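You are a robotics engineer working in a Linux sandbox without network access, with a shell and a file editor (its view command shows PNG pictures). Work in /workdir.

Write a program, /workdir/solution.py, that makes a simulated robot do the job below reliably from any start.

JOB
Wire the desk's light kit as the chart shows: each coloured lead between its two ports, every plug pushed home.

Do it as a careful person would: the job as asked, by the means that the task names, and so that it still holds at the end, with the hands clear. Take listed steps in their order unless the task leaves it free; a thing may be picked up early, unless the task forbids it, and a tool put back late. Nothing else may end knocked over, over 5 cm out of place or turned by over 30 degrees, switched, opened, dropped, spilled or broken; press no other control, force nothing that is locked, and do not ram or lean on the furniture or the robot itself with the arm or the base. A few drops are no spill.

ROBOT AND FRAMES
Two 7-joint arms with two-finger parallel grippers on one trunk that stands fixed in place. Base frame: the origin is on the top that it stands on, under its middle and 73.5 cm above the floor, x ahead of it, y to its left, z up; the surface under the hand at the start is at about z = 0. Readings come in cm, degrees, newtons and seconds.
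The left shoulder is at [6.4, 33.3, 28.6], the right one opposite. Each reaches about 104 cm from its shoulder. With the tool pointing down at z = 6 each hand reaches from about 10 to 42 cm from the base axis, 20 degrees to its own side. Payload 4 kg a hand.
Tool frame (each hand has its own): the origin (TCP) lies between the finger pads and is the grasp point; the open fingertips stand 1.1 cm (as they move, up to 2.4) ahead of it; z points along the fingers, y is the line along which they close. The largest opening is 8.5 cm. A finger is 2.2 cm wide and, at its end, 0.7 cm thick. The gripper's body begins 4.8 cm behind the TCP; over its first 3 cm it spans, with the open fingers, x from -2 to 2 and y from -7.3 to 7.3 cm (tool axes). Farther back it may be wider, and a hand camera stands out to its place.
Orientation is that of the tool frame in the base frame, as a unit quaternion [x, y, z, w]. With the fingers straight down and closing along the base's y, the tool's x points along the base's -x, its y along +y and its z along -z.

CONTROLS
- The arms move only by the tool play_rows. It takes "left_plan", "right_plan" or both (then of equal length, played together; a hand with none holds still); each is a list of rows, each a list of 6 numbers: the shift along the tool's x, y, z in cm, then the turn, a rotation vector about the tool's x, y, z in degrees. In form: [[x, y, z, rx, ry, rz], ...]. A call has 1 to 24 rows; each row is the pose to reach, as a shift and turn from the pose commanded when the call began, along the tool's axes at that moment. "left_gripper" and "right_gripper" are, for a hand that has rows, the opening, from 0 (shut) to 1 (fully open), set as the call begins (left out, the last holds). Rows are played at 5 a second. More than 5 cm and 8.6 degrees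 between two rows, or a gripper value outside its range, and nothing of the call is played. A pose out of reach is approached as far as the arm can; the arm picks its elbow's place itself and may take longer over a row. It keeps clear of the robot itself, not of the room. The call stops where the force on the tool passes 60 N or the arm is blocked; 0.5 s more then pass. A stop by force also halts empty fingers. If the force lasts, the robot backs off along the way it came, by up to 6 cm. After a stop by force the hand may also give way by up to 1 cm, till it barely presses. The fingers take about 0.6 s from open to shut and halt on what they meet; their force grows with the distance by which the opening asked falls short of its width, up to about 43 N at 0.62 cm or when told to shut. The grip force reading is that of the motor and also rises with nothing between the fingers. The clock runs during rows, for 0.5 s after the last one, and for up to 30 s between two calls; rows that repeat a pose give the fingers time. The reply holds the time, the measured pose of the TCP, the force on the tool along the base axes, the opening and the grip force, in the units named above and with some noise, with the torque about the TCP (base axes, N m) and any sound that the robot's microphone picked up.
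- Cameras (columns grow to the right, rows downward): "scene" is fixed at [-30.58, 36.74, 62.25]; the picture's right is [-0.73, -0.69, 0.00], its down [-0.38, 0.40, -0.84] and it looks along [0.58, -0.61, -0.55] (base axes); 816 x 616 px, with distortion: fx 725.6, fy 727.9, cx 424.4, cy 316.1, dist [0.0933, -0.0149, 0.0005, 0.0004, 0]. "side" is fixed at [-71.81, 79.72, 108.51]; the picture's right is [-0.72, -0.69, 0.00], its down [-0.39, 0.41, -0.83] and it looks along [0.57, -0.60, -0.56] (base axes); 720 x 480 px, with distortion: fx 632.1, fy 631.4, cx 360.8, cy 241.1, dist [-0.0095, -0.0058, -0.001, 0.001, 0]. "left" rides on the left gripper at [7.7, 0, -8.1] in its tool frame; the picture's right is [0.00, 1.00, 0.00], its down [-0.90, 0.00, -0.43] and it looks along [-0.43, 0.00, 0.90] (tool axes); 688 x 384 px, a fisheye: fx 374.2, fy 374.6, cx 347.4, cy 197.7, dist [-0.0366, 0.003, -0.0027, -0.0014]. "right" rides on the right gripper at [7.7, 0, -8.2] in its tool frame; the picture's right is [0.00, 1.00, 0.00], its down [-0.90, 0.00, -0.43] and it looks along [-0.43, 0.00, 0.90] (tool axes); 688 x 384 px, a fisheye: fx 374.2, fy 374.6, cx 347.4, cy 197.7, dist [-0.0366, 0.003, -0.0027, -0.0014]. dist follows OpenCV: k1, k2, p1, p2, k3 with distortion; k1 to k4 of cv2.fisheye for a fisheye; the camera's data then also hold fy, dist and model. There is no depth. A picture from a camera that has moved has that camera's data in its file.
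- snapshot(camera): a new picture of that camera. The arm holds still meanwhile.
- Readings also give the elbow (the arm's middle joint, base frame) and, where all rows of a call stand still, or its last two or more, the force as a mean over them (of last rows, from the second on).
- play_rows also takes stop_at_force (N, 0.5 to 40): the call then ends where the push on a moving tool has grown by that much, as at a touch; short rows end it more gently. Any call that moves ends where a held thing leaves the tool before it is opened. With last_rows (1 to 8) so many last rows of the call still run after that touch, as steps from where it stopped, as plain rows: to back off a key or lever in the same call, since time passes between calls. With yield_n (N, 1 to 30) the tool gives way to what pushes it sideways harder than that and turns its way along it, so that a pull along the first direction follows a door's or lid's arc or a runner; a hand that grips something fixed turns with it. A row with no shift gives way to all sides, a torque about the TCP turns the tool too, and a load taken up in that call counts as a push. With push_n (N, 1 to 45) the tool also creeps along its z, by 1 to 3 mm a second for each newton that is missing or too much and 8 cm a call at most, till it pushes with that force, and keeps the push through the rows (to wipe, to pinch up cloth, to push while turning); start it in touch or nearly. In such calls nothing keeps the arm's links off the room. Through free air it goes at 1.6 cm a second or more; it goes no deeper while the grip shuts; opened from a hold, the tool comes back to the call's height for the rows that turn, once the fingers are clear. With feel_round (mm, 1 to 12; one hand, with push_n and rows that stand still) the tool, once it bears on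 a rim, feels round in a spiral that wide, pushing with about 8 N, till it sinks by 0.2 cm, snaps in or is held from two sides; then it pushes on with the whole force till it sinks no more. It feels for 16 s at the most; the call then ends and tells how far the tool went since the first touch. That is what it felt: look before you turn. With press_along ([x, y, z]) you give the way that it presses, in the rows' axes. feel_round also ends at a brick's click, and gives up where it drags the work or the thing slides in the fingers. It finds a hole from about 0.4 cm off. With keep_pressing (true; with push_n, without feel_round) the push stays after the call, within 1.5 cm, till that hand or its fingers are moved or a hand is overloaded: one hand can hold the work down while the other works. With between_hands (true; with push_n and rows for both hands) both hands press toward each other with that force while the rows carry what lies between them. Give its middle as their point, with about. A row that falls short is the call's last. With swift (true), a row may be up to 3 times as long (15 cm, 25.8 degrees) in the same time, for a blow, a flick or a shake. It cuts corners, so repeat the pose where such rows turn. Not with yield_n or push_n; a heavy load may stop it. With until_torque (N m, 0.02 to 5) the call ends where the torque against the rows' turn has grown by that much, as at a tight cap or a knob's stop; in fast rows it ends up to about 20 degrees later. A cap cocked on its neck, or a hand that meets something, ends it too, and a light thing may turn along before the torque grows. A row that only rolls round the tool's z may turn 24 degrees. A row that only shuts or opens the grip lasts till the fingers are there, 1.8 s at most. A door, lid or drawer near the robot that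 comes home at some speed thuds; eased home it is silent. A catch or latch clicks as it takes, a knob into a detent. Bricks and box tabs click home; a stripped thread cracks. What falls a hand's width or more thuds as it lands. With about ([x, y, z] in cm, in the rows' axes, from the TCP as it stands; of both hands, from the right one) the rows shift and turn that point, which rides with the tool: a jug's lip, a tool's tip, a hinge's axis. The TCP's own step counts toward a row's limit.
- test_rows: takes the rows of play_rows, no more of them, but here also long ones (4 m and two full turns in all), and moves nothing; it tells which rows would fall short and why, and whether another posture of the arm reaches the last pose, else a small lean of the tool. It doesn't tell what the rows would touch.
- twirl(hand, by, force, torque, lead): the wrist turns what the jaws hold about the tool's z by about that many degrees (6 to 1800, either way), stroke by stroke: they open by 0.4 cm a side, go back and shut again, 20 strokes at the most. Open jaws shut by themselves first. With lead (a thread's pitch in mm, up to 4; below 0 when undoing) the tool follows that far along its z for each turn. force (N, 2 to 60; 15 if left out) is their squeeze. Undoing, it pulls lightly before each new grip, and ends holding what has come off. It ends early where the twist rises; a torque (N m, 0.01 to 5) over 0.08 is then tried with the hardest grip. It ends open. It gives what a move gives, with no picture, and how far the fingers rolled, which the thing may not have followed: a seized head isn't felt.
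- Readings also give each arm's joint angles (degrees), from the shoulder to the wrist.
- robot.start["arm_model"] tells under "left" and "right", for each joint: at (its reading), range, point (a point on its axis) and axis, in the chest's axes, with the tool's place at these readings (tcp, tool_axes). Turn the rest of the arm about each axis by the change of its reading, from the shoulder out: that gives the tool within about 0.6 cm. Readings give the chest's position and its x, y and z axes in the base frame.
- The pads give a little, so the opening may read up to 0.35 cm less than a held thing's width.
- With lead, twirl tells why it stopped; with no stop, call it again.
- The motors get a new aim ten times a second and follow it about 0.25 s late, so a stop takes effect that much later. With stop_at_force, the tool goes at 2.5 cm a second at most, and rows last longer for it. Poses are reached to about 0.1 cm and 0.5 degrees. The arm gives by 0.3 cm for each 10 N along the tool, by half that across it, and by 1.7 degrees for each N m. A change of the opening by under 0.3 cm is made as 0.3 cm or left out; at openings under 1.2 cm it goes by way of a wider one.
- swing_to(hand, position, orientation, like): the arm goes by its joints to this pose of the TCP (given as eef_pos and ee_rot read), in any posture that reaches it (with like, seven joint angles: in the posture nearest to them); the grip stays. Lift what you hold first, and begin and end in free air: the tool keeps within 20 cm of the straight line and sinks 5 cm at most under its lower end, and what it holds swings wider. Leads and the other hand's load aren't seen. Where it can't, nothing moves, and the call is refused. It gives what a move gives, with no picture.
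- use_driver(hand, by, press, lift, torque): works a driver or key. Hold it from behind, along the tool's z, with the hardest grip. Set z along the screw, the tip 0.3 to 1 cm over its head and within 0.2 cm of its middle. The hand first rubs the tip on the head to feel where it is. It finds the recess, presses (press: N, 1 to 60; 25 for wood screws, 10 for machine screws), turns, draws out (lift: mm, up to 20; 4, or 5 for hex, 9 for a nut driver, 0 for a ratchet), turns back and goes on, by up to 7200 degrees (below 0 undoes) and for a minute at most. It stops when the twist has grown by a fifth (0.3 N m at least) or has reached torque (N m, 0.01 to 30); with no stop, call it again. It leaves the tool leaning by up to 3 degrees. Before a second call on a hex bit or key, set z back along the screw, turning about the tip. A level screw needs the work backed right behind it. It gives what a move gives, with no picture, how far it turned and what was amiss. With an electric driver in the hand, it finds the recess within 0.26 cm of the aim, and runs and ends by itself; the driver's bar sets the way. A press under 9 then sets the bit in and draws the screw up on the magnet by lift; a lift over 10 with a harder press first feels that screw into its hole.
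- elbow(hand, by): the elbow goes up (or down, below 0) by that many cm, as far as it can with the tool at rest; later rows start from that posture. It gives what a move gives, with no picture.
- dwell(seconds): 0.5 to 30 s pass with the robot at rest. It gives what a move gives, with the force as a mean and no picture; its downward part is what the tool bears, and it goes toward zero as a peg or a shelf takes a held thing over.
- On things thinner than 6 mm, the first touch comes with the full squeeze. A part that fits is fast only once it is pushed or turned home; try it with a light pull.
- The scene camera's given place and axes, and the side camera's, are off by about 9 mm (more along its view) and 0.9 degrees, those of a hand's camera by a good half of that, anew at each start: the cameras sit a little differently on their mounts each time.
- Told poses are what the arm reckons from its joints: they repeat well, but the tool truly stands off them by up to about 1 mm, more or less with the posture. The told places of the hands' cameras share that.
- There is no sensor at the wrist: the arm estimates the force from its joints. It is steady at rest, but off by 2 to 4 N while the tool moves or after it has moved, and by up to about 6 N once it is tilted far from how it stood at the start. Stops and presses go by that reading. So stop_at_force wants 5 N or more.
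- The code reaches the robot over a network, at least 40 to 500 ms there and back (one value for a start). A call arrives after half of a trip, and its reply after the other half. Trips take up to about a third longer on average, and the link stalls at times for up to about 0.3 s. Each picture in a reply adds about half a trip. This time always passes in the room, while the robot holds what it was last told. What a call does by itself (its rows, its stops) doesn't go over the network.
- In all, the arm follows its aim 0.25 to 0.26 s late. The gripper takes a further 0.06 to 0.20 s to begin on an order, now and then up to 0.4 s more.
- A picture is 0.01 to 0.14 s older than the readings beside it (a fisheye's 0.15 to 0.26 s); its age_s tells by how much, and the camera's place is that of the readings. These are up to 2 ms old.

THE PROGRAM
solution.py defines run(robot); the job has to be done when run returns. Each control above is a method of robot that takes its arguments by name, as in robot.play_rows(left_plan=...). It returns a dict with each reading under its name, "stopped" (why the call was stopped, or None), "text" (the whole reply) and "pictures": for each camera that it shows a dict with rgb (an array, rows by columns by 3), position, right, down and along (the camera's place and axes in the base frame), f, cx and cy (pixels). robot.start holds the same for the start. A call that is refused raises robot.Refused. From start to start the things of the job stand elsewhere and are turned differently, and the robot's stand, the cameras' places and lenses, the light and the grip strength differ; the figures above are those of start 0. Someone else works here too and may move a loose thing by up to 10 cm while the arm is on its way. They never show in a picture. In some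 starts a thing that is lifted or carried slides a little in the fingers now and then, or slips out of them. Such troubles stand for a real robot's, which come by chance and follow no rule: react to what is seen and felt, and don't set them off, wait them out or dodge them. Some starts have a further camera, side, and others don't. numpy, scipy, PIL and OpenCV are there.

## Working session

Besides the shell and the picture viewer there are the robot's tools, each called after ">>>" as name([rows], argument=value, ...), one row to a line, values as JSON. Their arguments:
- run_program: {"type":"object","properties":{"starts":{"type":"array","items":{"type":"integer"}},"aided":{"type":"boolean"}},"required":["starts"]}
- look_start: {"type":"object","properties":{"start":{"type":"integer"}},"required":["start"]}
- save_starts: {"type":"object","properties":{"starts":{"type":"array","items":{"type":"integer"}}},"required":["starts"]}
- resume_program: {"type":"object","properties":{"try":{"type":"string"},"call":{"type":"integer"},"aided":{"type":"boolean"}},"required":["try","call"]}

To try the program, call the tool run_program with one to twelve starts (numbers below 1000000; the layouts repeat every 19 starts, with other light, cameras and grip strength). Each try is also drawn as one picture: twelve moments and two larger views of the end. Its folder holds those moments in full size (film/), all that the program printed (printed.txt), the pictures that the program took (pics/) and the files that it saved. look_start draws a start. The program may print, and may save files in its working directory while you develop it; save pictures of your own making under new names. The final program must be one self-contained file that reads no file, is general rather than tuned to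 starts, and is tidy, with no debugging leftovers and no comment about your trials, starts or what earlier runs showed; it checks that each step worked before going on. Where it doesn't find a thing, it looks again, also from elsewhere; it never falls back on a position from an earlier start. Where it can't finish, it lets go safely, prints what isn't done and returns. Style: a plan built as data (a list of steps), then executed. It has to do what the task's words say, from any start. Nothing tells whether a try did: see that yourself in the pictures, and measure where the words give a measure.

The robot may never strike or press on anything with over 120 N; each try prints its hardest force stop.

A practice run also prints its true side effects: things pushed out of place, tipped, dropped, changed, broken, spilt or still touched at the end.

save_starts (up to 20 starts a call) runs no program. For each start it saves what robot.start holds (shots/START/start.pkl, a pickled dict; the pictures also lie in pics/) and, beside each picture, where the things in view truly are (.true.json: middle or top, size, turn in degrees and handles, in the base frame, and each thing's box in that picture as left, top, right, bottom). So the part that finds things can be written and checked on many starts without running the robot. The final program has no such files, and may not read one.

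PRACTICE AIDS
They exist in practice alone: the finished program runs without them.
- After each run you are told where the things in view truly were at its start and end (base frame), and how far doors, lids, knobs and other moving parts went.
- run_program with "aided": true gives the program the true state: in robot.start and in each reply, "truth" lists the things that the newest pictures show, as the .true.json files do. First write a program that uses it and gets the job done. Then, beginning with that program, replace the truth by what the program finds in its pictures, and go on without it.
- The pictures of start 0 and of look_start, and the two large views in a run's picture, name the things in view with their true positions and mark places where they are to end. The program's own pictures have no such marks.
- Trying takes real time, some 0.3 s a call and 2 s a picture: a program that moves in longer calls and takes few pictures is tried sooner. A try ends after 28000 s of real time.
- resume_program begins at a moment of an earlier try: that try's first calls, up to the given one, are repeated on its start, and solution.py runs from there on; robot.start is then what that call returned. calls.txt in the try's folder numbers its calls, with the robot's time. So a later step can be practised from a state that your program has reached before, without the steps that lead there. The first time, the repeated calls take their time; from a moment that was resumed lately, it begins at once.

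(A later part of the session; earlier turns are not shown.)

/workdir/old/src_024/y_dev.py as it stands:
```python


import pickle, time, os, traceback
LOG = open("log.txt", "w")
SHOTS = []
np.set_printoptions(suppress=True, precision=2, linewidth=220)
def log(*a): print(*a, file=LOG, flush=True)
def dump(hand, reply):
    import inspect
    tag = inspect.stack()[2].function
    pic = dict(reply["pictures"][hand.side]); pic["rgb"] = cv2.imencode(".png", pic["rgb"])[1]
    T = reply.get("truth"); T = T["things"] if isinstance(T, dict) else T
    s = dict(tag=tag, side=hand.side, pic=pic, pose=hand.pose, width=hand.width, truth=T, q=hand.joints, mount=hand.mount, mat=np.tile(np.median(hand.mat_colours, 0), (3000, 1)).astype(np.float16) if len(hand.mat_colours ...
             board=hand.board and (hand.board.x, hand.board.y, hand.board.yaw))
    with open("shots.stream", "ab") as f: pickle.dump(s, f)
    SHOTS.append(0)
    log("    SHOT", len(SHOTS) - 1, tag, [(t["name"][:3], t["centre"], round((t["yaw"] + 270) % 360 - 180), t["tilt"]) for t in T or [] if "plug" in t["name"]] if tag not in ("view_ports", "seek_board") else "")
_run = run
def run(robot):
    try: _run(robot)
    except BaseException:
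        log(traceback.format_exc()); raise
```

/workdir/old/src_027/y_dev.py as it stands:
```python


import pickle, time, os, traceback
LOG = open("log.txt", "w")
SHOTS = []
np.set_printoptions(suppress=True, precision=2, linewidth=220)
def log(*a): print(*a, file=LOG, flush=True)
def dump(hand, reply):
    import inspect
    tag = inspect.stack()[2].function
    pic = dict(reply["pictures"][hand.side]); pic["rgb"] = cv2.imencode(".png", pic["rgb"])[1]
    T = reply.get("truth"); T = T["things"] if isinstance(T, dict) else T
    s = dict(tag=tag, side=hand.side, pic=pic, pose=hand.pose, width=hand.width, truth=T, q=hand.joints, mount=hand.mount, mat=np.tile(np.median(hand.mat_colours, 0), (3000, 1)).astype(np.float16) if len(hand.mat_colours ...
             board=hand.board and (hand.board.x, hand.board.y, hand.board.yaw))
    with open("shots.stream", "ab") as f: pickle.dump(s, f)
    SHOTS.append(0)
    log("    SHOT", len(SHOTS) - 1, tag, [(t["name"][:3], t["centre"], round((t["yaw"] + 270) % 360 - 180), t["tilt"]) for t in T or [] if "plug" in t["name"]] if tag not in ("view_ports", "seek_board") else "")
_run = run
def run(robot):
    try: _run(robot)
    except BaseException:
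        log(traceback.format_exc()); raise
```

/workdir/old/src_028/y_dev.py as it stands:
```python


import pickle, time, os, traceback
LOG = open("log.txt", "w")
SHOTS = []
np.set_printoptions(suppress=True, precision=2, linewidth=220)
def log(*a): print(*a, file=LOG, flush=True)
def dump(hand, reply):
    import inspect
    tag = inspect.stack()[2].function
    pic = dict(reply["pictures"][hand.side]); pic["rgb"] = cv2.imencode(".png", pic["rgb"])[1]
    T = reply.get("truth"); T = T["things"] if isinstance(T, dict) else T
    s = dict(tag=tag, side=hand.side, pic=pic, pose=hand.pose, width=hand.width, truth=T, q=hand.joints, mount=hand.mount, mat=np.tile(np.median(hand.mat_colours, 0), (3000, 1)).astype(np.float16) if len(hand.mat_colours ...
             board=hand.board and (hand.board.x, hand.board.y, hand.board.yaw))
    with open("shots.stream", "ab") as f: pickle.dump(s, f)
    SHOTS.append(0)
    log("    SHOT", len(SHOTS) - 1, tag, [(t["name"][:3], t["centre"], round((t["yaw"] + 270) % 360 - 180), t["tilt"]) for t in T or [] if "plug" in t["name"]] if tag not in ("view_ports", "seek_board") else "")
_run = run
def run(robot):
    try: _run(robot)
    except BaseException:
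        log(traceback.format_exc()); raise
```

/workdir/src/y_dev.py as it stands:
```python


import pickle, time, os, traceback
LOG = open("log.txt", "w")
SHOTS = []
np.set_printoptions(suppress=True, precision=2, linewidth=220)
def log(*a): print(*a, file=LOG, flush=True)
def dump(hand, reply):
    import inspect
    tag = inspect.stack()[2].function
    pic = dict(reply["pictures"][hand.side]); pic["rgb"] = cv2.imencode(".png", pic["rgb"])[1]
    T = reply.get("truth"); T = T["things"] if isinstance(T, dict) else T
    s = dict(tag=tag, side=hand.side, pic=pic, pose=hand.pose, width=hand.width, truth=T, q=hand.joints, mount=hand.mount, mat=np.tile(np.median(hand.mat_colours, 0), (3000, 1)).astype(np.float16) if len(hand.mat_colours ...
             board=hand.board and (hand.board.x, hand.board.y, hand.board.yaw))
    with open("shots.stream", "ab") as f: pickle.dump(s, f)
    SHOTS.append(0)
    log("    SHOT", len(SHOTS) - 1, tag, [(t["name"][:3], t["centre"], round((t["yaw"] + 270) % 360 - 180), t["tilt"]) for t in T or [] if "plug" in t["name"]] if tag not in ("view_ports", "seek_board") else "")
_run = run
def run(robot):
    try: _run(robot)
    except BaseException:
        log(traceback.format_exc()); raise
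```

```bash
cd /workdir; awk '{printf "%s %s %s | ", $1,$2,$4} NR%8==0{print ""}' runs/029_start455/calls.txt; echo; ls runs/029_start455/pics/*.png | sed 's/.*\///' | tr '\n' ' '
```

```text
1 10.4 swing_to | 2 13.3 swing_to | 3 13.4 test_rows | 4 15.3 play_rows | 5 15.5 snapshot | 6 19.4 play_rows | 7 23.3 swing_to | 8 23.5 snapshot | 
9 25.7 swing_to | 10 25.9 snapshot | 11 28.3 swing_to | 12 28.4 snapshot | 13 30.9 swing_to | 14 31.0 snapshot | 15 33.7 swing_to | 16 33.9 snapshot | 
17 36.2 swing_to | 18 36.4 snapshot | 19 36.6 test_rows | 20 38.9 play_rows | 21 45.7 swing_to | 22 45.9 test_rows | 23 47.0 play_rows | 24 48.8 play_rows | 
25 52.7 swing_to | 26 52.8 test_rows | 27 54.3 play_rows | 28 54.4 snapshot | 29 56.6 swing_to | 30 56.7 snapshot | 31 63.4 swing_to | 32 63.6 snapshot | 
33 67.9 swing_to | 34 68.1 snapshot | 35 73.0 swing_to | 36 73.2 snapshot | 37 75.6 swing_to | 38 75.7 snapshot | 39 84.1 swing_to | 40 90.9 swing_to | 
41 92.7 play_rows | 42 92.9 snapshot | 43 95.9 swing_to | 44 96.1 snapshot | 45 110.1 swing_to | 46 111.5 play_rows | 47 115.2 swing_to | 48 115.3 test_rows | 
49 115.5 snapshot | 50 116.7 play_rows | 51 120.5 play_rows | 52 122.0 play_rows | 53 127.5 play_rows | 54 129.7 play_rows | 55 129.8 snapshot | 56 132.3 play_rows | 
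57 135.0 play_rows | 58 138.3 play_rows | 59 139.1 play_rows | 60 141.0 play_rows | 61 142.5 play_rows | 62 143.3 play_rows | 63 143.5 test_rows | 64 144.8 play_rows | 
65 145.0 test_rows | 66 146.6 play_rows | 67 148.6 swing_to | 68 148.7 test_rows | 69 149.8 play_rows | 70 151.6 play_rows | 71 151.8 snapshot | 72 156.2 swing_to | 
73 156.4 snapshot | 74 169.9 swing_to | 75 171.5 play_rows | 76 180.5 swing_to | 77 180.6 test_rows | 78 182.6 play_rows | 79 182.8 test_rows | 80 182.9 snapshot | 
81 184.1 play_rows | 82 188.0 play_rows | 83 189.7 play_rows | 84 194.3 play_rows | 85 194.5 snapshot | 86 196.9 play_rows | 87 199.8 play_rows | 88 203.0 play_rows | 
89 203.9 play_rows | 90 205.3 play_rows | 91 206.8 play_rows | 92 207.7 play_rows | 93 207.8 test_rows | 94 209.1 play_rows | 95 211.3 swing_to | 96 213.3 play_rows | 
97 213.5 snapshot | 98 216.4 swing_to | 99 216.5 snapshot | 100 224.9 play_rows | 101 228.4 swing_to | 102 228.6 test_rows | 103 228.7 snapshot | 104 229.9 play_rows | 
105 234.0 play_rows | 106 235.5 play_rows | 107 240.9 play_rows | 108 242.0 play_rows | 109 242.2 snapshot | 110 244.6 play_rows | 111 247.4 play_rows | 112 250.6 play_rows | 
113 251.5 play_rows | 114 253.1 play_rows | 115 254.6 play_rows | 116 255.4 play_rows | 117 255.6 test_rows | 118 256.9 play_rows | 119 258.8 swing_to | 120 260.7 play_rows | 
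121 260.9 snapshot | 122 263.7 swing_to | 123 263.8 snapshot | 124 273.2 play_rows | 125 277.4 swing_to | 126 277.6 test_rows | 127 277.7 snapshot | 128 278.9 play_rows | 
129 283.0 play_rows | 130 284.4 play_rows | 131 289.9 play_rows | 132 292.1 play_rows | 133 294.4 play_rows | 134 296.1 play_rows | 135 297.5 play_rows | 136 298.6 play_rows | 
137 298.8 test_rows | 138 300.0 play_rows | 139 302.6 swing_to | 140 304.4 play_rows | 141 304.6 snapshot | 142 307.4 swing_to | 143 307.5 snapshot | 144 316.9 play_rows | 
145 324.8 swing_to | 146 325.0 test_rows | 147 325.1 snapshot | 148 326.3 play_rows | 149 330.4 play_rows | 150 332.0 play_rows | 151 335.7 play_rows | 152 337.9 play_rows | 
153 339.6 play_rows | 154 341.1 play_rows | 155 342.1 play_rows | 156 342.3 test_rows | 157 343.5 play_rows | 158 351.9 swing_to | 159 353.5 play_rows | 160 353.7 snapshot | 
161 356.6 swing_to | 162 356.7 snapshot | 163 364.5 play_rows | 164 371.6 swing_to | 165 371.8 test_rows | 166 371.9 snapshot | 167 373.2 play_rows | 168 377.1 play_rows | 
169 378.8 play_rows | 170 382.6 play_rows | 171 386.5 play_rows | 172 388.0 play_rows | 173 389.4 play_rows | 174 390.5 play_rows | 175 390.7 test_rows | 176 391.9 play_rows | 
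177 400.6 swing_to | 178 402.4 play_rows | 179 402.6 snapshot | 180 405.5 swing_to | 181 405.6 snapshot | 182 412.8 play_rows | 183 419.6 swing_to | 184 419.8 test_rows | 
185 419.9 snapshot | 186 421.4 play_rows | 187 425.4 play_rows | 188 427.1 play_rows | 189 430.8 play_rows | 190 434.4 play_rows | 191 435.9 play_rows | 192 437.3 play_rows | 
193 438.4 play_rows | 194 438.6 test_rows | 195 440.3 swing_to | 196 447.3 swing_to | 197 449.4 play_rows | 198 449.5 snapshot | 199 452.3 swing_to | 200 452.5 snapshot | 
201 459.4 play_rows | 202 466.9 swing_to | 203 467.1 test_rows | 204 467.2 snapshot | 205 468.7 play_rows | 206 472.6 play_rows | 207 474.2 play_rows | 208 477.9 play_rows | 
209 481.8 play_rows | 210 483.4 play_rows | 211 484.9 play_rows | 212 486.0 play_rows | 213 486.1 test_rows | 214 487.7 swing_to | 215 494.7 swing_to | 216 496.6 play_rows | 
217 496.7 snapshot | 218 499.5 swing_to | 219 499.7 snapshot | 220 506.6 play_rows | 221 514.1 swing_to | 222 514.3 test_rows | 223 514.4 snapshot | 224 515.7 play_rows | 
225 519.5 play_rows | 226 521.0 play_rows | 227 524.6 play_rows | 228 528.5 play_rows | 229 530.1 play_rows | 230 531.6 play_rows | 231 532.7 play_rows | 232 532.8 test_rows | 
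233 534.1 play_rows | 234 541.0 swing_to | 235 542.9 play_rows | 236 543.0 snapshot | 237 545.8 swing_to | 238 546.0 snapshot | 239 553.5 play_rows | 240 561.0 swing_to | 
241 561.2 test_rows | 242 561.3 snapshot | 243 562.6 play_rows | 244 566.7 play_rows | 245 568.4 play_rows | 246 572.0 play_rows | 247 575.9 play_rows | 248 577.5 play_rows | 
249 579.0 play_rows | 250 580.1 play_rows | 251 580.2 test_rows | 252 581.5 play_rows | 253 588.4 swing_to | 254 590.2 play_rows | 255 590.4 snapshot | 256 593.4 swing_to | 
257 593.6 snapshot | 258 603.4 play_rows | 259 607.6 swing_to | 260 607.9 test_rows | 261 608.0 snapshot | 262 609.2 play_rows | 263 613.2 play_rows | 264 614.9 play_rows | 
265 620.2 play_rows | 266 622.4 play_rows | 267 624.1 play_rows | 268 625.6 play_rows | 269 626.6 play_rows | 270 626.8 test_rows | 271 628.0 play_rows | 272 631.5 swing_to | 
273 633.3 play_rows | 274 633.5 snapshot | 275 636.4 swing_to | 276 636.5 snapshot | 277 644.9 play_rows | 278 648.3 swing_to | 279 648.5 test_rows | 280 648.6 snapshot | 
281 649.8 play_rows | 282 653.8 play_rows | 283 655.3 play_rows | 284 660.8 play_rows | 285 663.1 play_rows | 286 663.3 snapshot | 287 665.7 play_rows | 288 668.3 play_rows | 
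289 671.6 play_rows | 290 672.4 play_rows | 291 674.1 play_rows | 292 675.6 play_rows | 293 676.5 play_rows | 294 676.6 test_rows | 295 677.9 play_rows | 296 679.6 swing_to | 
297 681.7 play_rows | 298 681.9 snapshot | 299 684.7 swing_to | 300 684.8 snapshot | 301 694.4 play_rows | 302 698.7 swing_to | 303 698.9 test_rows | 304 699.0 snapshot | 
305 700.2 play_rows | 306 704.3 play_rows | 307 706.3 play_rows | 308 710.0 play_rows | 309 712.3 play_rows | 310 713.9 play_rows | 311 715.4 play_rows | 312 716.5 play_rows | 
313 716.6 test_rows | 314 717.9 play_rows | 315 721.6 swing_to | 316 723.3 play_rows | 317 723.4 snapshot | 318 726.2 swing_to | 319 726.4 snapshot | 320 733.2 play_rows | 
321 737.5 swing_to | 322 737.7 test_rows | 323 737.9 snapshot | 324 739.1 play_rows | 325 742.9 play_rows | 326 744.4 play_rows | 327 749.9 play_rows | 328 750.0 snapshot | 
329 752.5 play_rows | 330 755.0 play_rows | 331 758.1 play_rows | 332 758.9 play_rows | 333 760.6 play_rows | 334 762.0 play_rows | 335 762.9 play_rows | 336 763.0 test_rows | 
337 764.4 play_rows | 338 766.6 swing_to | 339 768.4 play_rows | 340 768.6 snapshot | 341 771.4 swing_to | 342 771.5 snapshot | 343 777.5 play_rows | 344 781.4 swing_to | 
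345 781.5 test_rows | 346 781.7 snapshot | 347 782.9 play_rows | 348 786.9 play_rows | 349 788.6 play_rows | 350 794.1 play_rows | 351 798.0 play_rows | 352 798.1 snapshot | 
353 800.5 play_rows | 354 803.2 play_rows | 355 806.5 play_rows | 356 807.4 play_rows | 357 809.0 play_rows | 358 810.5 play_rows | 359 811.4 play_rows | 360 811.5 test_rows | 
361 812.8 play_rows | 362 814.9 swing_to | 363 816.5 play_rows | 364 816.7 snapshot | 365 819.6 swing_to | 366 819.7 snapshot | 367 825.1 play_rows | 368 829.5 swing_to | 
369 829.6 test_rows | 370 829.8 snapshot | 371 831.0 play_rows | 372 835.1 play_rows | 373 836.7 play_rows | 374 842.2 play_rows | 375 846.4 play_rows | 376 846.6 snapshot | 
377 849.0 play_rows | 378 851.7 play_rows | 379 854.9 play_rows | 380 855.8 play_rows | 381 857.3 play_rows | 382 858.8 play_rows | 383 859.6 play_rows | 384 859.8 test_rows | 
385 861.0 play_rows | 386 862.6 swing_to | 387 864.5 play_rows | 388 864.6 snapshot | 389 867.5 swing_to | 390 867.6 snapshot | 391 872.5 play_rows | 392 880.0 swing_to | 
393 880.1 test_rows | 394 880.2 snapshot | 395 881.5 play_rows | 396 885.5 play_rows | 397 887.2 play_rows | 398 892.7 play_rows | 399 898.1 play_rows | 400 900.0 play_rows | 
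401 900.1 snapshot | 402 902.5 play_rows | 403 905.4 play_rows | 404 908.5 play_rows | 405 909.4 play_rows | 406 911.0 play_rows | 407 912.5 play_rows | 408 913.3 play_rows | 
409 913.5 test_rows | 410 915.0 play_rows | 411 917.2 swing_to | 412 918.9 play_rows | 413 919.0 snapshot | 414 921.9 swing_to | 415 922.1 snapshot | 416 930.4 swing_to | 

000_left.png 000_right.png 000_scene.png 000_side.png 006_left.png 011_left.png 013_left.png 015_left.png 018_left.png 021_left.png 023_left.png 036_right.png 038_right.png 041_right.png 043_right.png 046_right.png 048_right.png 054_left.png 057_left.png 063_right.png 071_right.png 090_right.png 092_right.png 101_left.png 107_left.png 120_left.png 123_left.png 128_left.png 135_left.png 148_left.png 150_left.png 155_left.png 170_left.png 173_left.png 178_left.png 192_left.png 194_left.png 199_left.png 213_left.png 215_left.png 220_left.png 234_left.png 236_left.png 241_left.png 255_left.png 257_left.png 262_left.png 276_left.png 278_left.png 282_left.png 296_left.png 298_left.png 303_left.png 316_left.png 319_left.png 323_left.png 329_left.png 342_left.png 344_left.png 348_left.png 362_left.png 364_left.png 368_left.png 374_left.png 386_left.png 388_left.png 392_left.png 399_left.png 411_left.png 413_left.png 417_left.png 424_left.png 436_left.png 438_left.png 442_left.png 450_left.png 462_left.png 464_left.png 
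```

```bash
cd /workdir; sed -n 1,330p solution.py
```

```text
"""Wires the desk light kit as its chart shows.

The hands' cameras find the board and are calibrated on its ports. Then, till all eight plugs are seen to be home, the
robot looks over the desk, lists the steps of one carry and does them: a plug is taken to its port and pushed in till
it clicks, or a lead that can't be taken as it lies is first laid elsewhere. Lengths are in cm, angles in degrees.
"""
from collections import Counter
from dataclasses import dataclass, field, replace
from functools import cache, cached_property
from itertools import product

import cv2
import numpy as np
from scipy import ndimage
from scipy.optimize import least_squares
from scipy.spatial.transform import Rotation as Rot

UP = np.array([0.0, 0.0, 1.0])


def unit(v):
    v = np.asarray(v, float)
    return v / np.maximum(np.linalg.norm(v, axis=-1, keepdims=True), 1e-9)


def bearing_of(v):
    return np.degrees(np.arctan2(v[1], v[0]))


def turn(yaw=0.0, pitch=0.0, roll=0.0):
    """Frame whose x points along yaw, nose raised by pitch, rolled about that x (degrees)."""
    return Rot.from_euler("ZYX", [yaw, -pitch, roll], degrees=True).as_matrix()


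def tool_down(yaw=0.0, lean=0.0, roll=0.0):
    """Tool axes with the fingers down, the camera facing along yaw, the tips leaning forward."""
    return turn(yaw, 0, roll) @ turn(0, lean) @ np.diag([-1.0, 1.0, -1.0])


# ---------------------------------------------------------------- the arms

HOVER = 9.0  # how far back from a grasp the hand stops to look

# Balls (x, y, z, radius) that wrap the hand and wrist, in the tool frame, and the mast, in the base frame.
HAND_BALLS = np.array([[0, 0, -1, 1.7], [0, 4.2, -6, 2.2], [0, -4.2, -6, 2.2], [0, 0, -10.5, 4.0],
                       [7.9, 0, -9.0, 2.4], [-6.5, 0, -11, 2.2], [6, 2.4, -17, 2.8], [6, -2.4, -17, 2.8],
                       [0, 0, -17, 4.0], [0, 0, -24, 4.0], [0, 0, -31, 4.8]])
MAST_BALLS = np.array([[0, 0, 3, 4.8], [0, 0, 7.5, 4.5], [4, 0, 10, 3.3], [-5, 0, 10, 4]]
                      + [[(12 - z) * 0.18, 0, z, 2.4] for z in range(15, 80, 5)] + [[-12, 0, 88, 9]])


def with_radius(points, radius):
    return np.concatenate([points, np.broadcast_to(radius, points.shape[:-1])[..., None]], -1)


def gaps(a, b):
    """Smallest gap between two batches of balls."""
    d = np.linalg.norm(a[..., :, None, :3] - b[..., None, :, :3], axis=-1)
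    return (d - a[..., :, None, 3] - b[..., None, :, 3]).min((-1, -2))


def hand_balls(p, R):
    """The balls round the hand for a batch of tool poses."""
    centres = p[:, None] + HAND_BALLS[:, :3] @ R.transpose(0, 2, 1)
    return with_radius(centres, HAND_BALLS[:, 3])


class Chain:
    """Kinematics of one arm, for batches of joint angles in degrees."""

    def __init__(self, start, side):
        model = start["arm_model"][side]
        origin, axes = np.array(start["chest position"]), np.array(start["chest axes"]).T
        self.at = np.array(model["at"])
        self.low, self.high = np.array(model["range"]).T
        self.points = np.array(model["point"]) @ axes.T + origin
        self.axes = unit(np.array(model["axis"]) @ axes.T)
        self.tcp = axes @ model["tcp"] + origin
        self.tool = axes @ np.array(model["tool_axes"]).T
        self.wrist = np.linalg.norm(self.tcp - self.points[5])
        self.skew = np.array([np.cross(np.eye(3), a) for a in self.axes])
        self.skew2 = self.skew @ self.skew

    def forward(self, q):
        """The tool's place and axes, and a point on each joint's axis with its direction."""
        angle = np.radians(q - self.at)[:, :, None, None]
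        steps = np.eye(3) + np.sin(angle) * self.skew + (1 - np.cos(angle)) * self.skew2
        R, shift = np.tile(np.eye(3), (len(q), 1, 1)), 0.0
        points, axes = np.empty((2, len(q), 7, 3))
        for i in range(7):
            points[:, i], axes[:, i] = R @ self.points[i] + shift, R @ self.axes[i]
            R = R @ steps[:, i]
            shift = points[:, i] - R @ self.points[i]
        return R @ self.tcp + shift, R @ self.tool, points, axes

    def solve(self, q, p, R, rounds):
        """Damped least squares towards the poses; joints near their ends are eased away from them."""
        for k in range(rounds + 1):
            here, facing, points, axes = self.forward(q)
            twist = Rot.from_matrix(R @ facing.transpose(0, 2, 1)).as_rotvec()
            error = np.c_[p - here, 20 * twist]
            if k == rounds:
                return q, np.linalg.norm(error, axis=1)
            Jt = np.concatenate([np.cross(axes, here[:, None] - points), 20 * axes], 2)
            J = Jt.transpose(0, 2, 1)
            ease = np.maximum(0, self.low + 20 - q) - np.maximum(0, q - self.high + 20)
            ease = np.radians(ease) * [0.4, 0.4, 0.4, 0, 0.4, 0.4, 0.4] * (k < rounds - 2)
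            rest = error[..., None] - J @ ease[..., None]
            step = (Jt @ np.linalg.solve(J @ Jt + 0.5 * np.eye(6), rest))[..., 0] + ease
            step /= np.maximum(1, np.abs(step).max(1) / 0.4)[:, None]
            q = np.clip(q + np.degrees(step), self.low, self.high)

    def balls(self, q):
        """Balls round the hand, the forearm and the upper arm with its column."""
        p, R, points, _ = self.forward(q)

        def line(i, j, ts):
            return points[:, None, i] + np.array(ts)[:, None] * (points[:, None, j] - points[:, None, i])

        forearm = with_radius(line(3, 5, [0.2, 0.4, 0.6, 0.8]), 4.4)
        upper = with_radius(line(1, 3, np.linspace(0, 1, 7)), [6, 5.5, 5, 4.5, 5, 5.5, 6])
        column = with_radius(line(0, 1, [-1, -0.5, 0, 0.5]), 4.8)
        return hand_balls(p, R), forearm, upper, column

    def strain(self, q, others):
        """How awkward the postures are (0 is easy, 100 and more impossible) among the other balls."""
        hand, forearm, upper, column = self.balls(q)
        room = np.minimum(gaps(np.concatenate([hand, forearm, upper], 1), others),
                          gaps(hand, np.concatenate([upper[:, :4], column], 1)))
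        spare = np.minimum(q - self.low, self.high - q) * [1, 1, 1, 3, 1, 1, 1]
        elbow = upper[:, -1, 2]
        return (np.maximum(0, 1 - spare / 25) ** 2).sum(1) * 12 + np.maximum(0, 4 - room) ** 2 * 0.8 \
            + np.maximum(0, 62 - elbow) ** 2 * 0.01 + np.maximum(0, 10 - q[:, 5]) * 0.1 \
            + 100 * ((room < 0.3) | (elbow < 32) | (spare.min(1) < 1.5))

    def seeds(self, p):
        """Elbow-up guesses for a tool near p: the elbow to either side, the wrist rolled either way."""
        bearing = bearing_of(p - self.points[0])
        sense = np.sign(self.axes[0, 2])
        return np.array([[sense * (bearing + side), 25, -sense * side * 1.2, 100, 0, 60, roll]
                         for side in (-60, -25, 25, 60) for roll in (-100, 0, 100)], float)

    def postures(self, paths, others, now):
        """For paths of poses: the easiest joint angles to start each with, coming from now, and its strain."""
        p, R = (np.array([[pose[part] for pose in path] for path in paths]) for part in (0, 1))
        q = np.array([np.vstack([self.seeds(start), now]) for start in p[:, 0]])
        count = q.shape[1]
        p, R, q = np.repeat(p, count, 0), np.repeat(R, count, 0), q.reshape(-1, 7)
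        strains = []
        for k in range(p.shape[1]):
            q, miss = self.solve(q, p[:, k], R[:, k], 10 if k else 30)
            first = first if k else q
            strains.append(self.strain(q, others) + 100 * (miss > 0.1))
        strain = (np.max(strains, 0) + np.mean(strains, 0) + 0.015 * abs(first - now).max(1)).reshape(-1, count)
        return first.reshape(-1, count, 7)[np.arange(len(paths)), strain.argmin(1)], strain.min(1)


class Hand:
    """One arm of the robot: keeps its last readings and the pose that it was told to hold."""

    def __init__(self, robot, side):
        self.robot, self.side, self.chain = robot, side, Chain(robot.start, side)
        self.outward = 1 if side == "left" else -1
        self.mount, self.mat_colours, self.board, self.clicked = np.zeros(6), np.zeros((0, 3)), None, False
        self.note(robot.start)
        self.aim = self.pose
        self.base = self.chain.points[0] * [1, 1, 0]
        self.rest = self.base + [20, 22 * self.outward, 36], tool_down(180)
        self.rest_joints = self.chain.postures([[self.rest]], MAST_BALLS, self.joints)[0][0]
        self.rest_balls = np.vstack([balls[0] for balls in self.chain.balls(self.rest_joints[None])]) + [0, 0, 0, 1.2]
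        self.obstacles = MAST_BALLS

    def note(self, reply):
        """Keeps this arm's readings from a reply, and whether a plug was heard to click."""
        read = {k[len(self.side) + 1:]: v for k, v in reply.items() if k.startswith(self.side + "_")}
        self.pose = np.array(read["eef_pos"], float), Rot.from_quat(read["ee_rot"]).as_matrix()
        self.joints = np.array(read["joint angles"], float)
        self.width, self.force = read["width"], np.array(read["ft_force"], float)
        self.clicked = self.clicked or "snap" in str(reply.get("heard"))
        self.reply = reply

    def ease(self, p, R):
        """A quick test of a batch of poses: how many centimetres they are from being out of reach or in the way."""
        span = np.linalg.norm(p - R[..., 2] * self.chain.wrist - self.chain.points[1], axis=-1)
        return np.minimum.reduce([span - 25.2, 72.8 - span, gaps(hand_balls(p, R), self.obstacles) - 0.3])

    def ease_from_above(self, p, R):
        """The same for grasps, with the poses from which the hand looks at them."""
        return np.minimum(self.ease(p, R), self.ease(p - HOVER * R[:, :, 2], R))

    def look(self):
        reply = self.robot.snapshot(camera=self.side)
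        view = View(reply["pictures"][self.side], self.pose, self.width, self.mount, self.mat_colours)
        self.mat_colours = view.mat_colours
        return view

    def row(self, p, R):
        """A pose as a shift and turn from the pose last commanded."""
        at, facing = self.aim
        return np.r_[facing.T @ (p - at), Rot.from_matrix(facing.T @ R).as_rotvec(degrees=True)].tolist()

    def play(self, poses, grip=None, **options):
        """Plays up to 24 poses as rows. True if nothing stopped them."""
        options[self.side + "_plan"] = [self.row(*pose) for pose in poses]
        if grip is not None:
            options[self.side + "_gripper"] = float(np.clip(grip / 8.5, 0, 1))
        self.note(self.robot.play_rows(**options))
        whole = not self.reply["stopped"] and "out of reach" not in self.reply["text"]
        self.aim = poses[-1] if whole else self.pose
        return whole

    def move(self, *corners, step=4.0, settle=1, grip=None, **options):
        """Goes in straight lines through the corner poses. True if it arrived."""
        poses = spread([self.aim, *corners], step, 8.0)
        poses += poses[-1:] * settle
        return all(self.play(poses[i:i + 24], grip, **options) for i in range(0, len(poses), 24))

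    def grip(self, opening):
        self.play([self.aim] * 3, opening)

    def raised(self, p, height):
        """A point that is lower than the height, lifted to it and drawn in so that it stays in reach."""
        inward = (self.base + [24, 0, 0] - p) * max(0.0, 1 - 57 / np.linalg.norm((p - self.base)[:2]))
        return p if p[2] > height - 0.5 else np.r_[(p + inward)[:2], height]

    def glide(self, p):
        """Goes straight to a point without turning, if the arm can. True if it arrived."""
        pose = p, self.aim[1]
        return np.allclose(p, self.aim[0]) or (self.can_follow(pose) and self.move(pose))

    def can_follow(self, *corners):
        poses = spread([self.aim, *corners], 60.0, 60.0)
        answer = self.robot.test_rows(**{self.side + "_plan": [self.row(*pose) for pose in poses]})
        return "fall short" not in answer["text"]

    def swing_is_clear(self, start, end):
        """Whether the hand stays over the things on the desk, and before its charts, between two postures."""
        x, _, z, radius = self.chain.balls(np.linspace(start, end, 25))[0].reshape(-1, 4).T
        return np.all(z - radius > np.where(x + radius > (self.board.x + 10.5 if self.board else 38), 29, 9.5))

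    def travel(self, p, R, like=None):
        """Goes through free air to a pose, in an easy posture or the one given. True if it arrived."""
        if like is None:
            (like,), (strain,) = self.chain.postures([[(p, R)]], self.obstacles, self.joints)
            if strain >= 100:
                return False
        for height in (0, 22, 30, 38):
            ends = np.array([self.raised(self.aim[0], height), self.raised(p, height)])
            q, miss = self.chain.solve(np.array([self.joints, like]), ends, np.array([self.aim[1], R]), 12)
            if miss.max() < 0.3 and self.swing_is_clear(*q) and self.glide(ends[0]) and self.swing(ends[1], R, q[1]):
                return self.glide(p)
        return self.can_follow((p, R)) and self.move((p, R))

    def swing(self, p, R, like):
        """Goes to a pose by the joints, in the posture nearest to the one given. True if it arrived."""
        try:
            self.note(self.robot.swing_to(hand=self.side, position=p.tolist(), like=like.tolist(),
                                          orientation=Rot.from_matrix(R).as_quat().tolist()))
        except self.robot.Refused as refusal:
            return False
        arrived = np.linalg.norm(self.pose[0] - p) < 0.5
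        self.aim = (p, R) if arrived else self.pose
        return arrived


def spread(corners, step, angle):
    """Poses along straight lines through the corners, at most step cm and angle degrees apart."""
    poses = []
    for (p0, R0), (p1, R1) in zip(corners, corners[1:]):
        twist = Rot.from_matrix(R0.T @ R1).as_rotvec(degrees=True)
        n = int(max(np.linalg.norm(np.subtract(p1, p0)) / step, np.linalg.norm(twist) / angle)) + 1
        poses += [(p0 + np.subtract(p1, p0) * t, R0 @ Rot.from_rotvec(twist * t, degrees=True).as_matrix())
                  for t in np.arange(1, n + 1) / n]
    return poses


# ---------------------------------------------------------------- pictures

CAMERA_PLACE, CAMERA_AXES = [7.7, 0, -8.15], np.array([[0, 1, 0], [-0.9, 0, -0.43], [-0.43, 0, 0.9]]).T


def fingertip(width):
    """How far the fingertips stand ahead of the TCP at this opening."""
    return np.sqrt(5.75 ** 2 - (width / 2 - 0.57) ** 2) - 3.32


def finger_boxes(width):
    """Low and high corners of boxes round the finger on the tool's +y side, from its pad to the gripper's body."""
    side, tip = width / 2, fingertip(width)
    return np.array([[[-1.1, side, tip - 3.8], [1.1, side + 0.8, tip]],
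                     [[-0.8, side + 0.7, tip - 4.6], [0.8, side + 1.5, tip - 0.9]],
                     [[-1.95, side + 0.1, -7.5], [1.95, side + 1.4, tip - 3.85]],
                     [[-1.35, side + 0.1, -7.5], [1.35, side + 3.2, tip - 4.5]],
                     [[-1.35, 1.0, -7.5], [1.35, side * 0.6 + 4.6, tip - 5.6]],
                     [[-2.0, 1.0, -12.0], [2.0, 7.3, -4.8]]])


def corners(low, high):
    return np.array([[x, y, z] for x in (low[0], high[0]) for y in (low[1], high[1]) for z in (low[2], high[2])])


def fill(image, pixels, value):
    """Paints the convex hull of the pixel positions."""
    hull = cv2.convexHull(np.clip(np.round(pixels * 16), -1e5, 1e5).astype(np.int32))
    cv2.fillConvexPoly(image, hull, value, shift=4)


class View:
    """A hand camera's picture, with the tool's pose, the camera's mount error and the colours seen on the mat."""

    def __init__(self, picture, tool, width, mount, mat_colours):
        self.picture, self.tool, self.width = picture, tool, width
        self.rgb = picture["rgb"].astype(np.float32)
        told = np.array([picture["right"], picture["down"], picture["along"]], float).T
        self.told = np.array(picture["position"], float), Rot.from_matrix(told).as_matrix()
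        self.focal = np.array([picture["f"], picture["fy"]])
        self.middle = np.array([picture["cx"], picture["cy"]])
        self.remount(mount)
        mat = grid(np.zeros(3), [1, 0, 0], np.arange(12, 26), [0, 1, 0], np.arange(-40, 10))
        self.mat_colours = np.vstack([mat_colours, self.at(self.rgb, mat)[self.at(self.open_sight, mat) > 0.99]])

    def remount(self, mount):
        p, R = self.told
        self.p, self.R = p + R @ mount[:3], R @ Rot.from_rotvec(mount[3:], degrees=True).as_matrix()

    def pixels(self, points):
        """Where points of the room show through the fisheye lens."""
        q = (np.asarray(points, float) - self.p) @ self.R
        r = np.maximum(np.hypot(q[..., 0], q[..., 1]), 1e-9)
        angle = np.minimum(np.arctan2(r, q[..., 2]), 1.3)
```

View /workdir/runs/029_start455/film/07_386s.png

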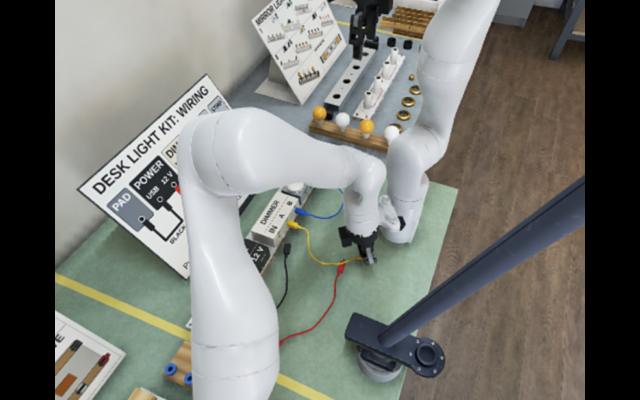

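```bash
cd /workdir; cat build.py; ls src; diff -r src old/src_028 && echo srcsame; python build.py; wc -l solution.py; grep -n "log(" solution.py | head -60
```

```text
import glob,sys,re
final=len(sys.argv)>1
s=''.join(open(f).read() for f in sorted(glob.glob('/workdir/src/[a-w]_*.py')))
if final:
    s=''.join(l for l in s.splitlines(True) if not re.match(r'\s*(log|dump)\(',l))
else: s+=open('/workdir/src/y_dev.py').read()
compile(s,'solution.py','exec')
open('/workdir/solution.py','w').write(s)
print(len(s.splitlines()),'lines')
a_head.py
b_arm.py
c_view.py
e_board.py
f_leads.py
g_plan.py
h_job.py
y_dev.py
srcsame
1675 lines
1675 solution.py
209:        log('      play', self.side, len(poses), grip, poses[-1][0], self.pose[0], 'F', self.reply[self.side + '_ft_force'], 'w', self.width, self.reply.get('heard'), (self.reply['stopped'] or '')[:150], self.reply['clock'])
236:        log('      test', answer['text'][:300]) if "fall short" in answer["text"] else 0
263:            log('      refused', refusal)
265:        log('      swing', self.side, p, self.pose[0] - p, like.round(), self.joints.round(), self.reply['stopped'], self.reply['clock'])
454:    log('find_board', best)
503:    log('adjust', good, [len(o) for o in off], np.median(np.concatenate(off)), *[(fitted(x, k)[0], np.array([*vars(fitted(x, k)[1]).values()])) for k in (0, 1)], abs(x[19:]).max())
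691:    log('    tilt', round(pitch, 1), fit.centre - plug.centre, round(fit.quality, 2))
789:                log('   cand', colour, plug.centre, round(plug.yaw), np.array([guess.quality, plug.quality, mark]))
1211:            log('  rank', plug.colour, port, plug.centre, round(plug.yaw), round(plug.quality, 2), 'harm', round(harm, 1), 'way', round(ways[0].cost, 1) if ways else None)
1435:            log('   port', port, round(plug.quality, 2), round(short, 2), self.clicks[port] > 0)
1466:        log('  under', self.under)
1482:        log('CARRY', first.plug.colour, first.port, first.hand.side, first.plug.centre, round(first.plug.yaw), 'grasp', first.grasp[0], first.grasp[1][:, 2], 'FWD' if first.grasp[1][:, 0] @ first.plug.axes[:, 0] < 0 else 'REV', 'goal', first.goal[0], first.cord_point, round(first.cost, 1), round(first.opening, 1), first.roll, first.posture.round())
1503:            log('    aim', plug.centre - old.centre, round(plug.yaw - old.yaw, 1), round(plug.quality, 2))
1512:            log('    aim cord', offset)
1558:        log('    held', (plug.centre - believed.centre) @ believed.axes, Rot.from_matrix(believed.axes.T @ plug.axes).as_rotvec(degrees=True), round(plug.quality, 2), 'believed', believed.centre)
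1576:            log('    touch', round(short(), 2), hand.pose[0] - goal)
1579:                log('    felt', round(short(), 2), hand.pose[0] - goal)
1586:                    log('    pushed', round(short(), 2), hand.pose[0] - goal, hand.clicked)
1636:        log(' step', step.__name__, job.hand.side, round(job.hand.reply['clock']))
1641:            log('SETBACK', step.__name__, setback)
1660:def log(*a): print(*a, file=LOG, flush=True)
1670:    log("    SHOT", len(SHOTS) - 1, tag, [(t["name"][:3], t["centre"], round((t["yaw"] + 270) % 360 - 180), t["tilt"]) for t in T or [] if "plug" in t["name"]] if tag not in ("view_ports", "seek_board") else "")
1675:        log(traceback.format_exc()); raise
```

>>> run_program(starts=[455])

```text
start 455: the program ran to its end; ended at 632 s after 299 calls; force stops 0; side effects: none; picture: runs/030_start455/film.png
truly, at the start (base frame, cm): black lead middle [26.5, -3.4, 0.3]; black plug middle [28.5, 8.9, 0.6], turned -14.0 degrees; black plug middle [30.1, -15.4, 0.6], turned -159.0 degrees; red lead middle [15.7, -3.6, 0.3]; red plug middle [21.4, 7.5, 0.7], turned -32.0 degrees; red plug middle [15.3, -16.1, 0.7], turned -177.0 degrees; yellow lead middle [17.3, -32.0, 0.3]; yellow plug middle [22.2, -20.5, 0.7], turned -28.0 degrees; yellow plug middle [17.8, -44.5, 0.7], turned -173.0 degrees; blue lead middle [24.6, -35.1, 0.3]; blue plug middle [28.5, -23.2, 0.7], turned -23.0 degrees; blue plug middle [26.1, -47.5, 0.7], turned -169.0 degrees; amber bulb middle [41.5, -61.3, 4.7], turned -90.0 degrees; white bulb middle [33.5, -61.3, 4.7], turned -90.0 degrees; amber bulb middle [25.5, -61.3, 4.7], turned -90.0 degrees; bulb holder middle [29.5, -61.3, 1.3], turned -90.0 degrees
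truly, at the end (base frame, cm): black lead middle [23.9, 1.6, 3.0]; black plug middle [31.0, 6.0, 3.7], turned -90.0 degrees; black plug middle [31.0, -2.8, 3.7], turned -90.0 degrees; red lead middle [23.9, -12.6, 3.0]; red plug middle [31.0, -8.8, 3.7], turned -90.0 degrees; red plug middle [31.0, -16.5, 3.7], turned -90.0 degrees; yellow lead middle [24.1, -26.5, 3.0]; yellow plug middle [31.0, -21.0, 3.7], turned -90.0 degrees; yellow plug middle [31.0, -32.0, 3.7], turned -90.0 degrees; blue lead middle [24.4, -31.9, 2.9]; blue plug middle [31.0, -25.5, 3.7], turned -90.0 degrees; blue plug middle [31.0, -38.1, 3.7], turned -90.0 degrees; amber bulb middle [25.5, -61.3, 4.7], turned -90.0 degrees; white bulb middle [33.5, -61.3, 4.7], turned -90.0 degrees; white bulb middle [17.5, -61.3, 4.7], turned -90.0 degrees; amber bulb middle [41.5, -61.3, 4.7], turned -90.0 degrees
All four leads are wired as the chart shows, with every plug home.
```

```bash
cd /workdir; grep -E "CARRY|SETBACK" runs/030_start455/log.txt | cut -c1-260; cat > solution.py <<'E'
def run(robot):
    print(robot.start["text"])
    print(robot.start.get("stopped"))
    robot.snapshot(camera="scene")
    robot.snapshot(camera="left")
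    try:
        robot.snapshot(camera="side")
    except robot.Refused:
        pass
E
```

```text
CARRY blue STRIP right [ 26.   -47.35   0.7 ] -79 grasp [ 25.95 -47.07   2.62] [-0.03  0.17 -0.98] REV goal [ 30.62 -38.19   5.62] None 2.0 2.8 0 [-13.  21.  40. 131. -25.  45.  -7.]
CARRY blue DIMMER B left [ 27.42 -23.52   0.7 ] 45 grasp [ 26.96 -23.97   2.62] [ 0.12  0.12 -0.98] REV goal [ 30.33 -25.48   5.62] None 1.5 2.8 0 [  80.   55.   12.   56.   -1.   75. -117.]
CARRY yellow DIMMER A left [ 22.2  -20.36   0.7 ] 63 grasp [ 22.07 -20.62   2.47] [ 0.  0. -1.] REV goal [ 30.68 -20.98   5.47] None 0.2 2.8 0 [  81.   44.   14.   78.  -12.   59. -127.]
CARRY yellow None left [ 17.31 -37.     0.7 ] -98 grasp [ 17.84 -36.67   2.98] [-0.23 -0.14 -0.96] REV goal [ 20.28 -38.26   3.13] None 9.1 2.2 0.0 [ 71.  61.  -2.  43. -14.  73.  29.]
CARRY yellow SPOT left [ 19.87 -38.01   0.7 ] -90 grasp [ 19.87 -37.58   2.54] [-0.   -0.07 -1.  ] REV goal [ 30.54 -31.98   5.54] None 1.6 2.8 0 [77. 65. -7. 33.  6. 79. 10.]
CARRY black None left [ 30.07 -15.44   0.6 ] -68 grasp [25.15 -5.27  2.42] [ 0.  0. -1.] FWD goal [19.29 -3.17  2.57] [25.15 -5.27  0.6 ] 3.6 1.7 0.0 [  95.   36.   47.  107.  -33.   51. -131.]
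CARRY red POWER 12 V left [21.41  7.66  0.7 ] 59 grasp [21.19  7.29  2.54] [ 0.04  0.06 -1.  ] REV goal [30.56 -8.73  5.54] None 0.7 2.8 0 [  77.   19.   17.  127.   -3.   36. -118.]
CARRY black PAD left [26.63  9.14  0.6 ] 50 grasp [26.35  8.81  2.52] [ 0.05  0.05 -1.  ] REV goal [30.57  6.02  5.62] None 0.4 3.1 0 [  51.   20.   -5.  125.    9.   36. -113.]
CARRY black None left [ 22.13 -10.5    0.6 ] -73 grasp [20.17 -3.98  2.42] [ 0.  0. -1.] REV goal [17.64  0.93  2.57] [20.17 -3.98  0.86] 2.5 1.7 0.0 [ 47.  31. -31. 111.  22.  44. -18.]
CARRY black POWER USB left [15.91 -6.26  0.6 ] -93 grasp [15.93 -5.96  2.45] [ 0.  0. -1.] REV goal [30.7  -2.73  5.55] None 0.1 3.1 0 [ 51.  32. -34. 110.  25.  45.  -7.]
CARRY red DIMMER IN left [ 13.28 -21.03   0.7 ] -113 grasp [ 13.68 -20.09   2.7 ] [-0.13 -0.31 -0.94] REV goal [ 29.95 -16.48   5.7 ] None 1.9 2.8 0 [ 44.  40. -43. 107.  31.  28.  12.]
```

>>> resume_program(try="029_start455", call=170)

```text
start 455: the program ran to its end; ended at 384 s after 3 calls; force stops 0; side effects: yellow lead b is still touched; picture: runs/031_start455/film.png
truly, at the start (base frame, cm): black lead middle [26.5, -3.4, 0.3]; black plug middle [28.5, 8.9, 0.6], turned -14.0 degrees; black plug middle [30.1, -15.4, 0.6], turned -159.0 degrees; red lead middle [15.7, -3.6, 0.3]; red plug middle [21.4, 7.5, 0.7], turned -32.0 degrees; red plug middle [15.3, -16.1, 0.7], turned -177.0 degrees; yellow lead middle [17.3, -32.0, 0.3]; yellow plug middle [22.2, -20.5, 0.7], turned -28.0 degrees; yellow plug middle [17.8, -44.5, 0.7], turned -173.0 degrees; blue lead middle [24.6, -35.1, 0.3]; blue plug middle [28.5, -23.2, 0.7], turned -23.0 degrees; blue plug middle [26.1, -47.5, 0.7], turned -169.0 degrees; amber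 bulb middle [41.5, -61.3, 4.7], turned -90.0 degrees; white bulb middle [33.5, -61.3, 4.7], turned -90.0 degrees; amber bulb middle [25.5, -61.3, 4.7], turned -90.0 degrees; bulb holder middle [29.5, -61.3, 1.3], turned -90.0 degrees
truly, at the end (base frame, cm): black lead middle [26.5, -3.4, 0.3]; black plug middle [28.5, 8.9, 0.6], turned -14.0 degrees; black plug middle [30.1, -15.4, 0.6], turned -159.0 degrees; red lead middle [15.7, -3.6, 0.3]; red plug middle [21.4, 7.5, 0.7], turned -32.0 degrees; red plug middle [15.3, -16.1, 0.7], turned -177.0 degrees; yellow lead middle [20.8, -17.3, 4.9]; yellow plug middle [31.0, -21.0, 3.7], turned -90.0 degrees; yellow plug middle [11.0, -21.4, 6.5], turned 132.0 degrees; blue lead middle [24.3, -31.9, 3.0]; blue plug middle [31.0, -25.5, 3.7], turned -90.0 degrees; blue plug middle [31.0, -38.1, 3.7], turned -90.0 degrees; amber bulb middle [25.5, -61.3, 4.7], turned -90.0 degrees; white bulb middle [33.5, -61.3, 4.7], turned -90.0 degrees; white bulb middle [17.5, -61.3, 4.7], turned -90.0 degrees; amber bulb middle [41.5, -61.3, 4.7], turned -90.0 degrees
clock: 382.6
left_eef_pos: [11.45, -21.02, 8.5]
left_ee_rot: [-0.355, 0.933, -0.022, -0.053]
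left_ft_force: [0.4, -0.1, -0.7]
left_wrist_torque: [0.11, 0.14, 0.02]
left_width: 1.35
left_gripper_force: 38.3
left_joint angles: [63.1, 46.8, -31.2, 87.4, 23.0, 48.3, 38.5]
left_elbow: [20.29, 6.1, 57.6]
left hand out of reach, approached as far as the arm can: row 16 (row 16: the arm would meet the robot's body; short by 0.7 cm and 5.0 degrees)
right_eef_pos: [26.01, -54.97, 35.95]
right_ee_rot: [1.0, 0.001, -0.002, 0.0]
right_ft_force: [1.6, -0.6, -1.4]
right_wrist_torque: [0.16, 0.2, -0.04]
right_width: 8.53
right_gripper_force: 0.1
right_joint angles: [-24.5, -2.7, 22.1, 99.3, 1.2, 83.4, 46.6]
right_elbow: [4.21, -32.81, 70.59]
left joints allow a turn about the tool's z of: [160.0, 0.0]
chest position: [-0.01, 0.0, 28.57]
chest axes: [[1.0, 0.0, 0.0], [0.0, 1.0, 0.0], [0.0, 0.0, 1.0]]
None
```

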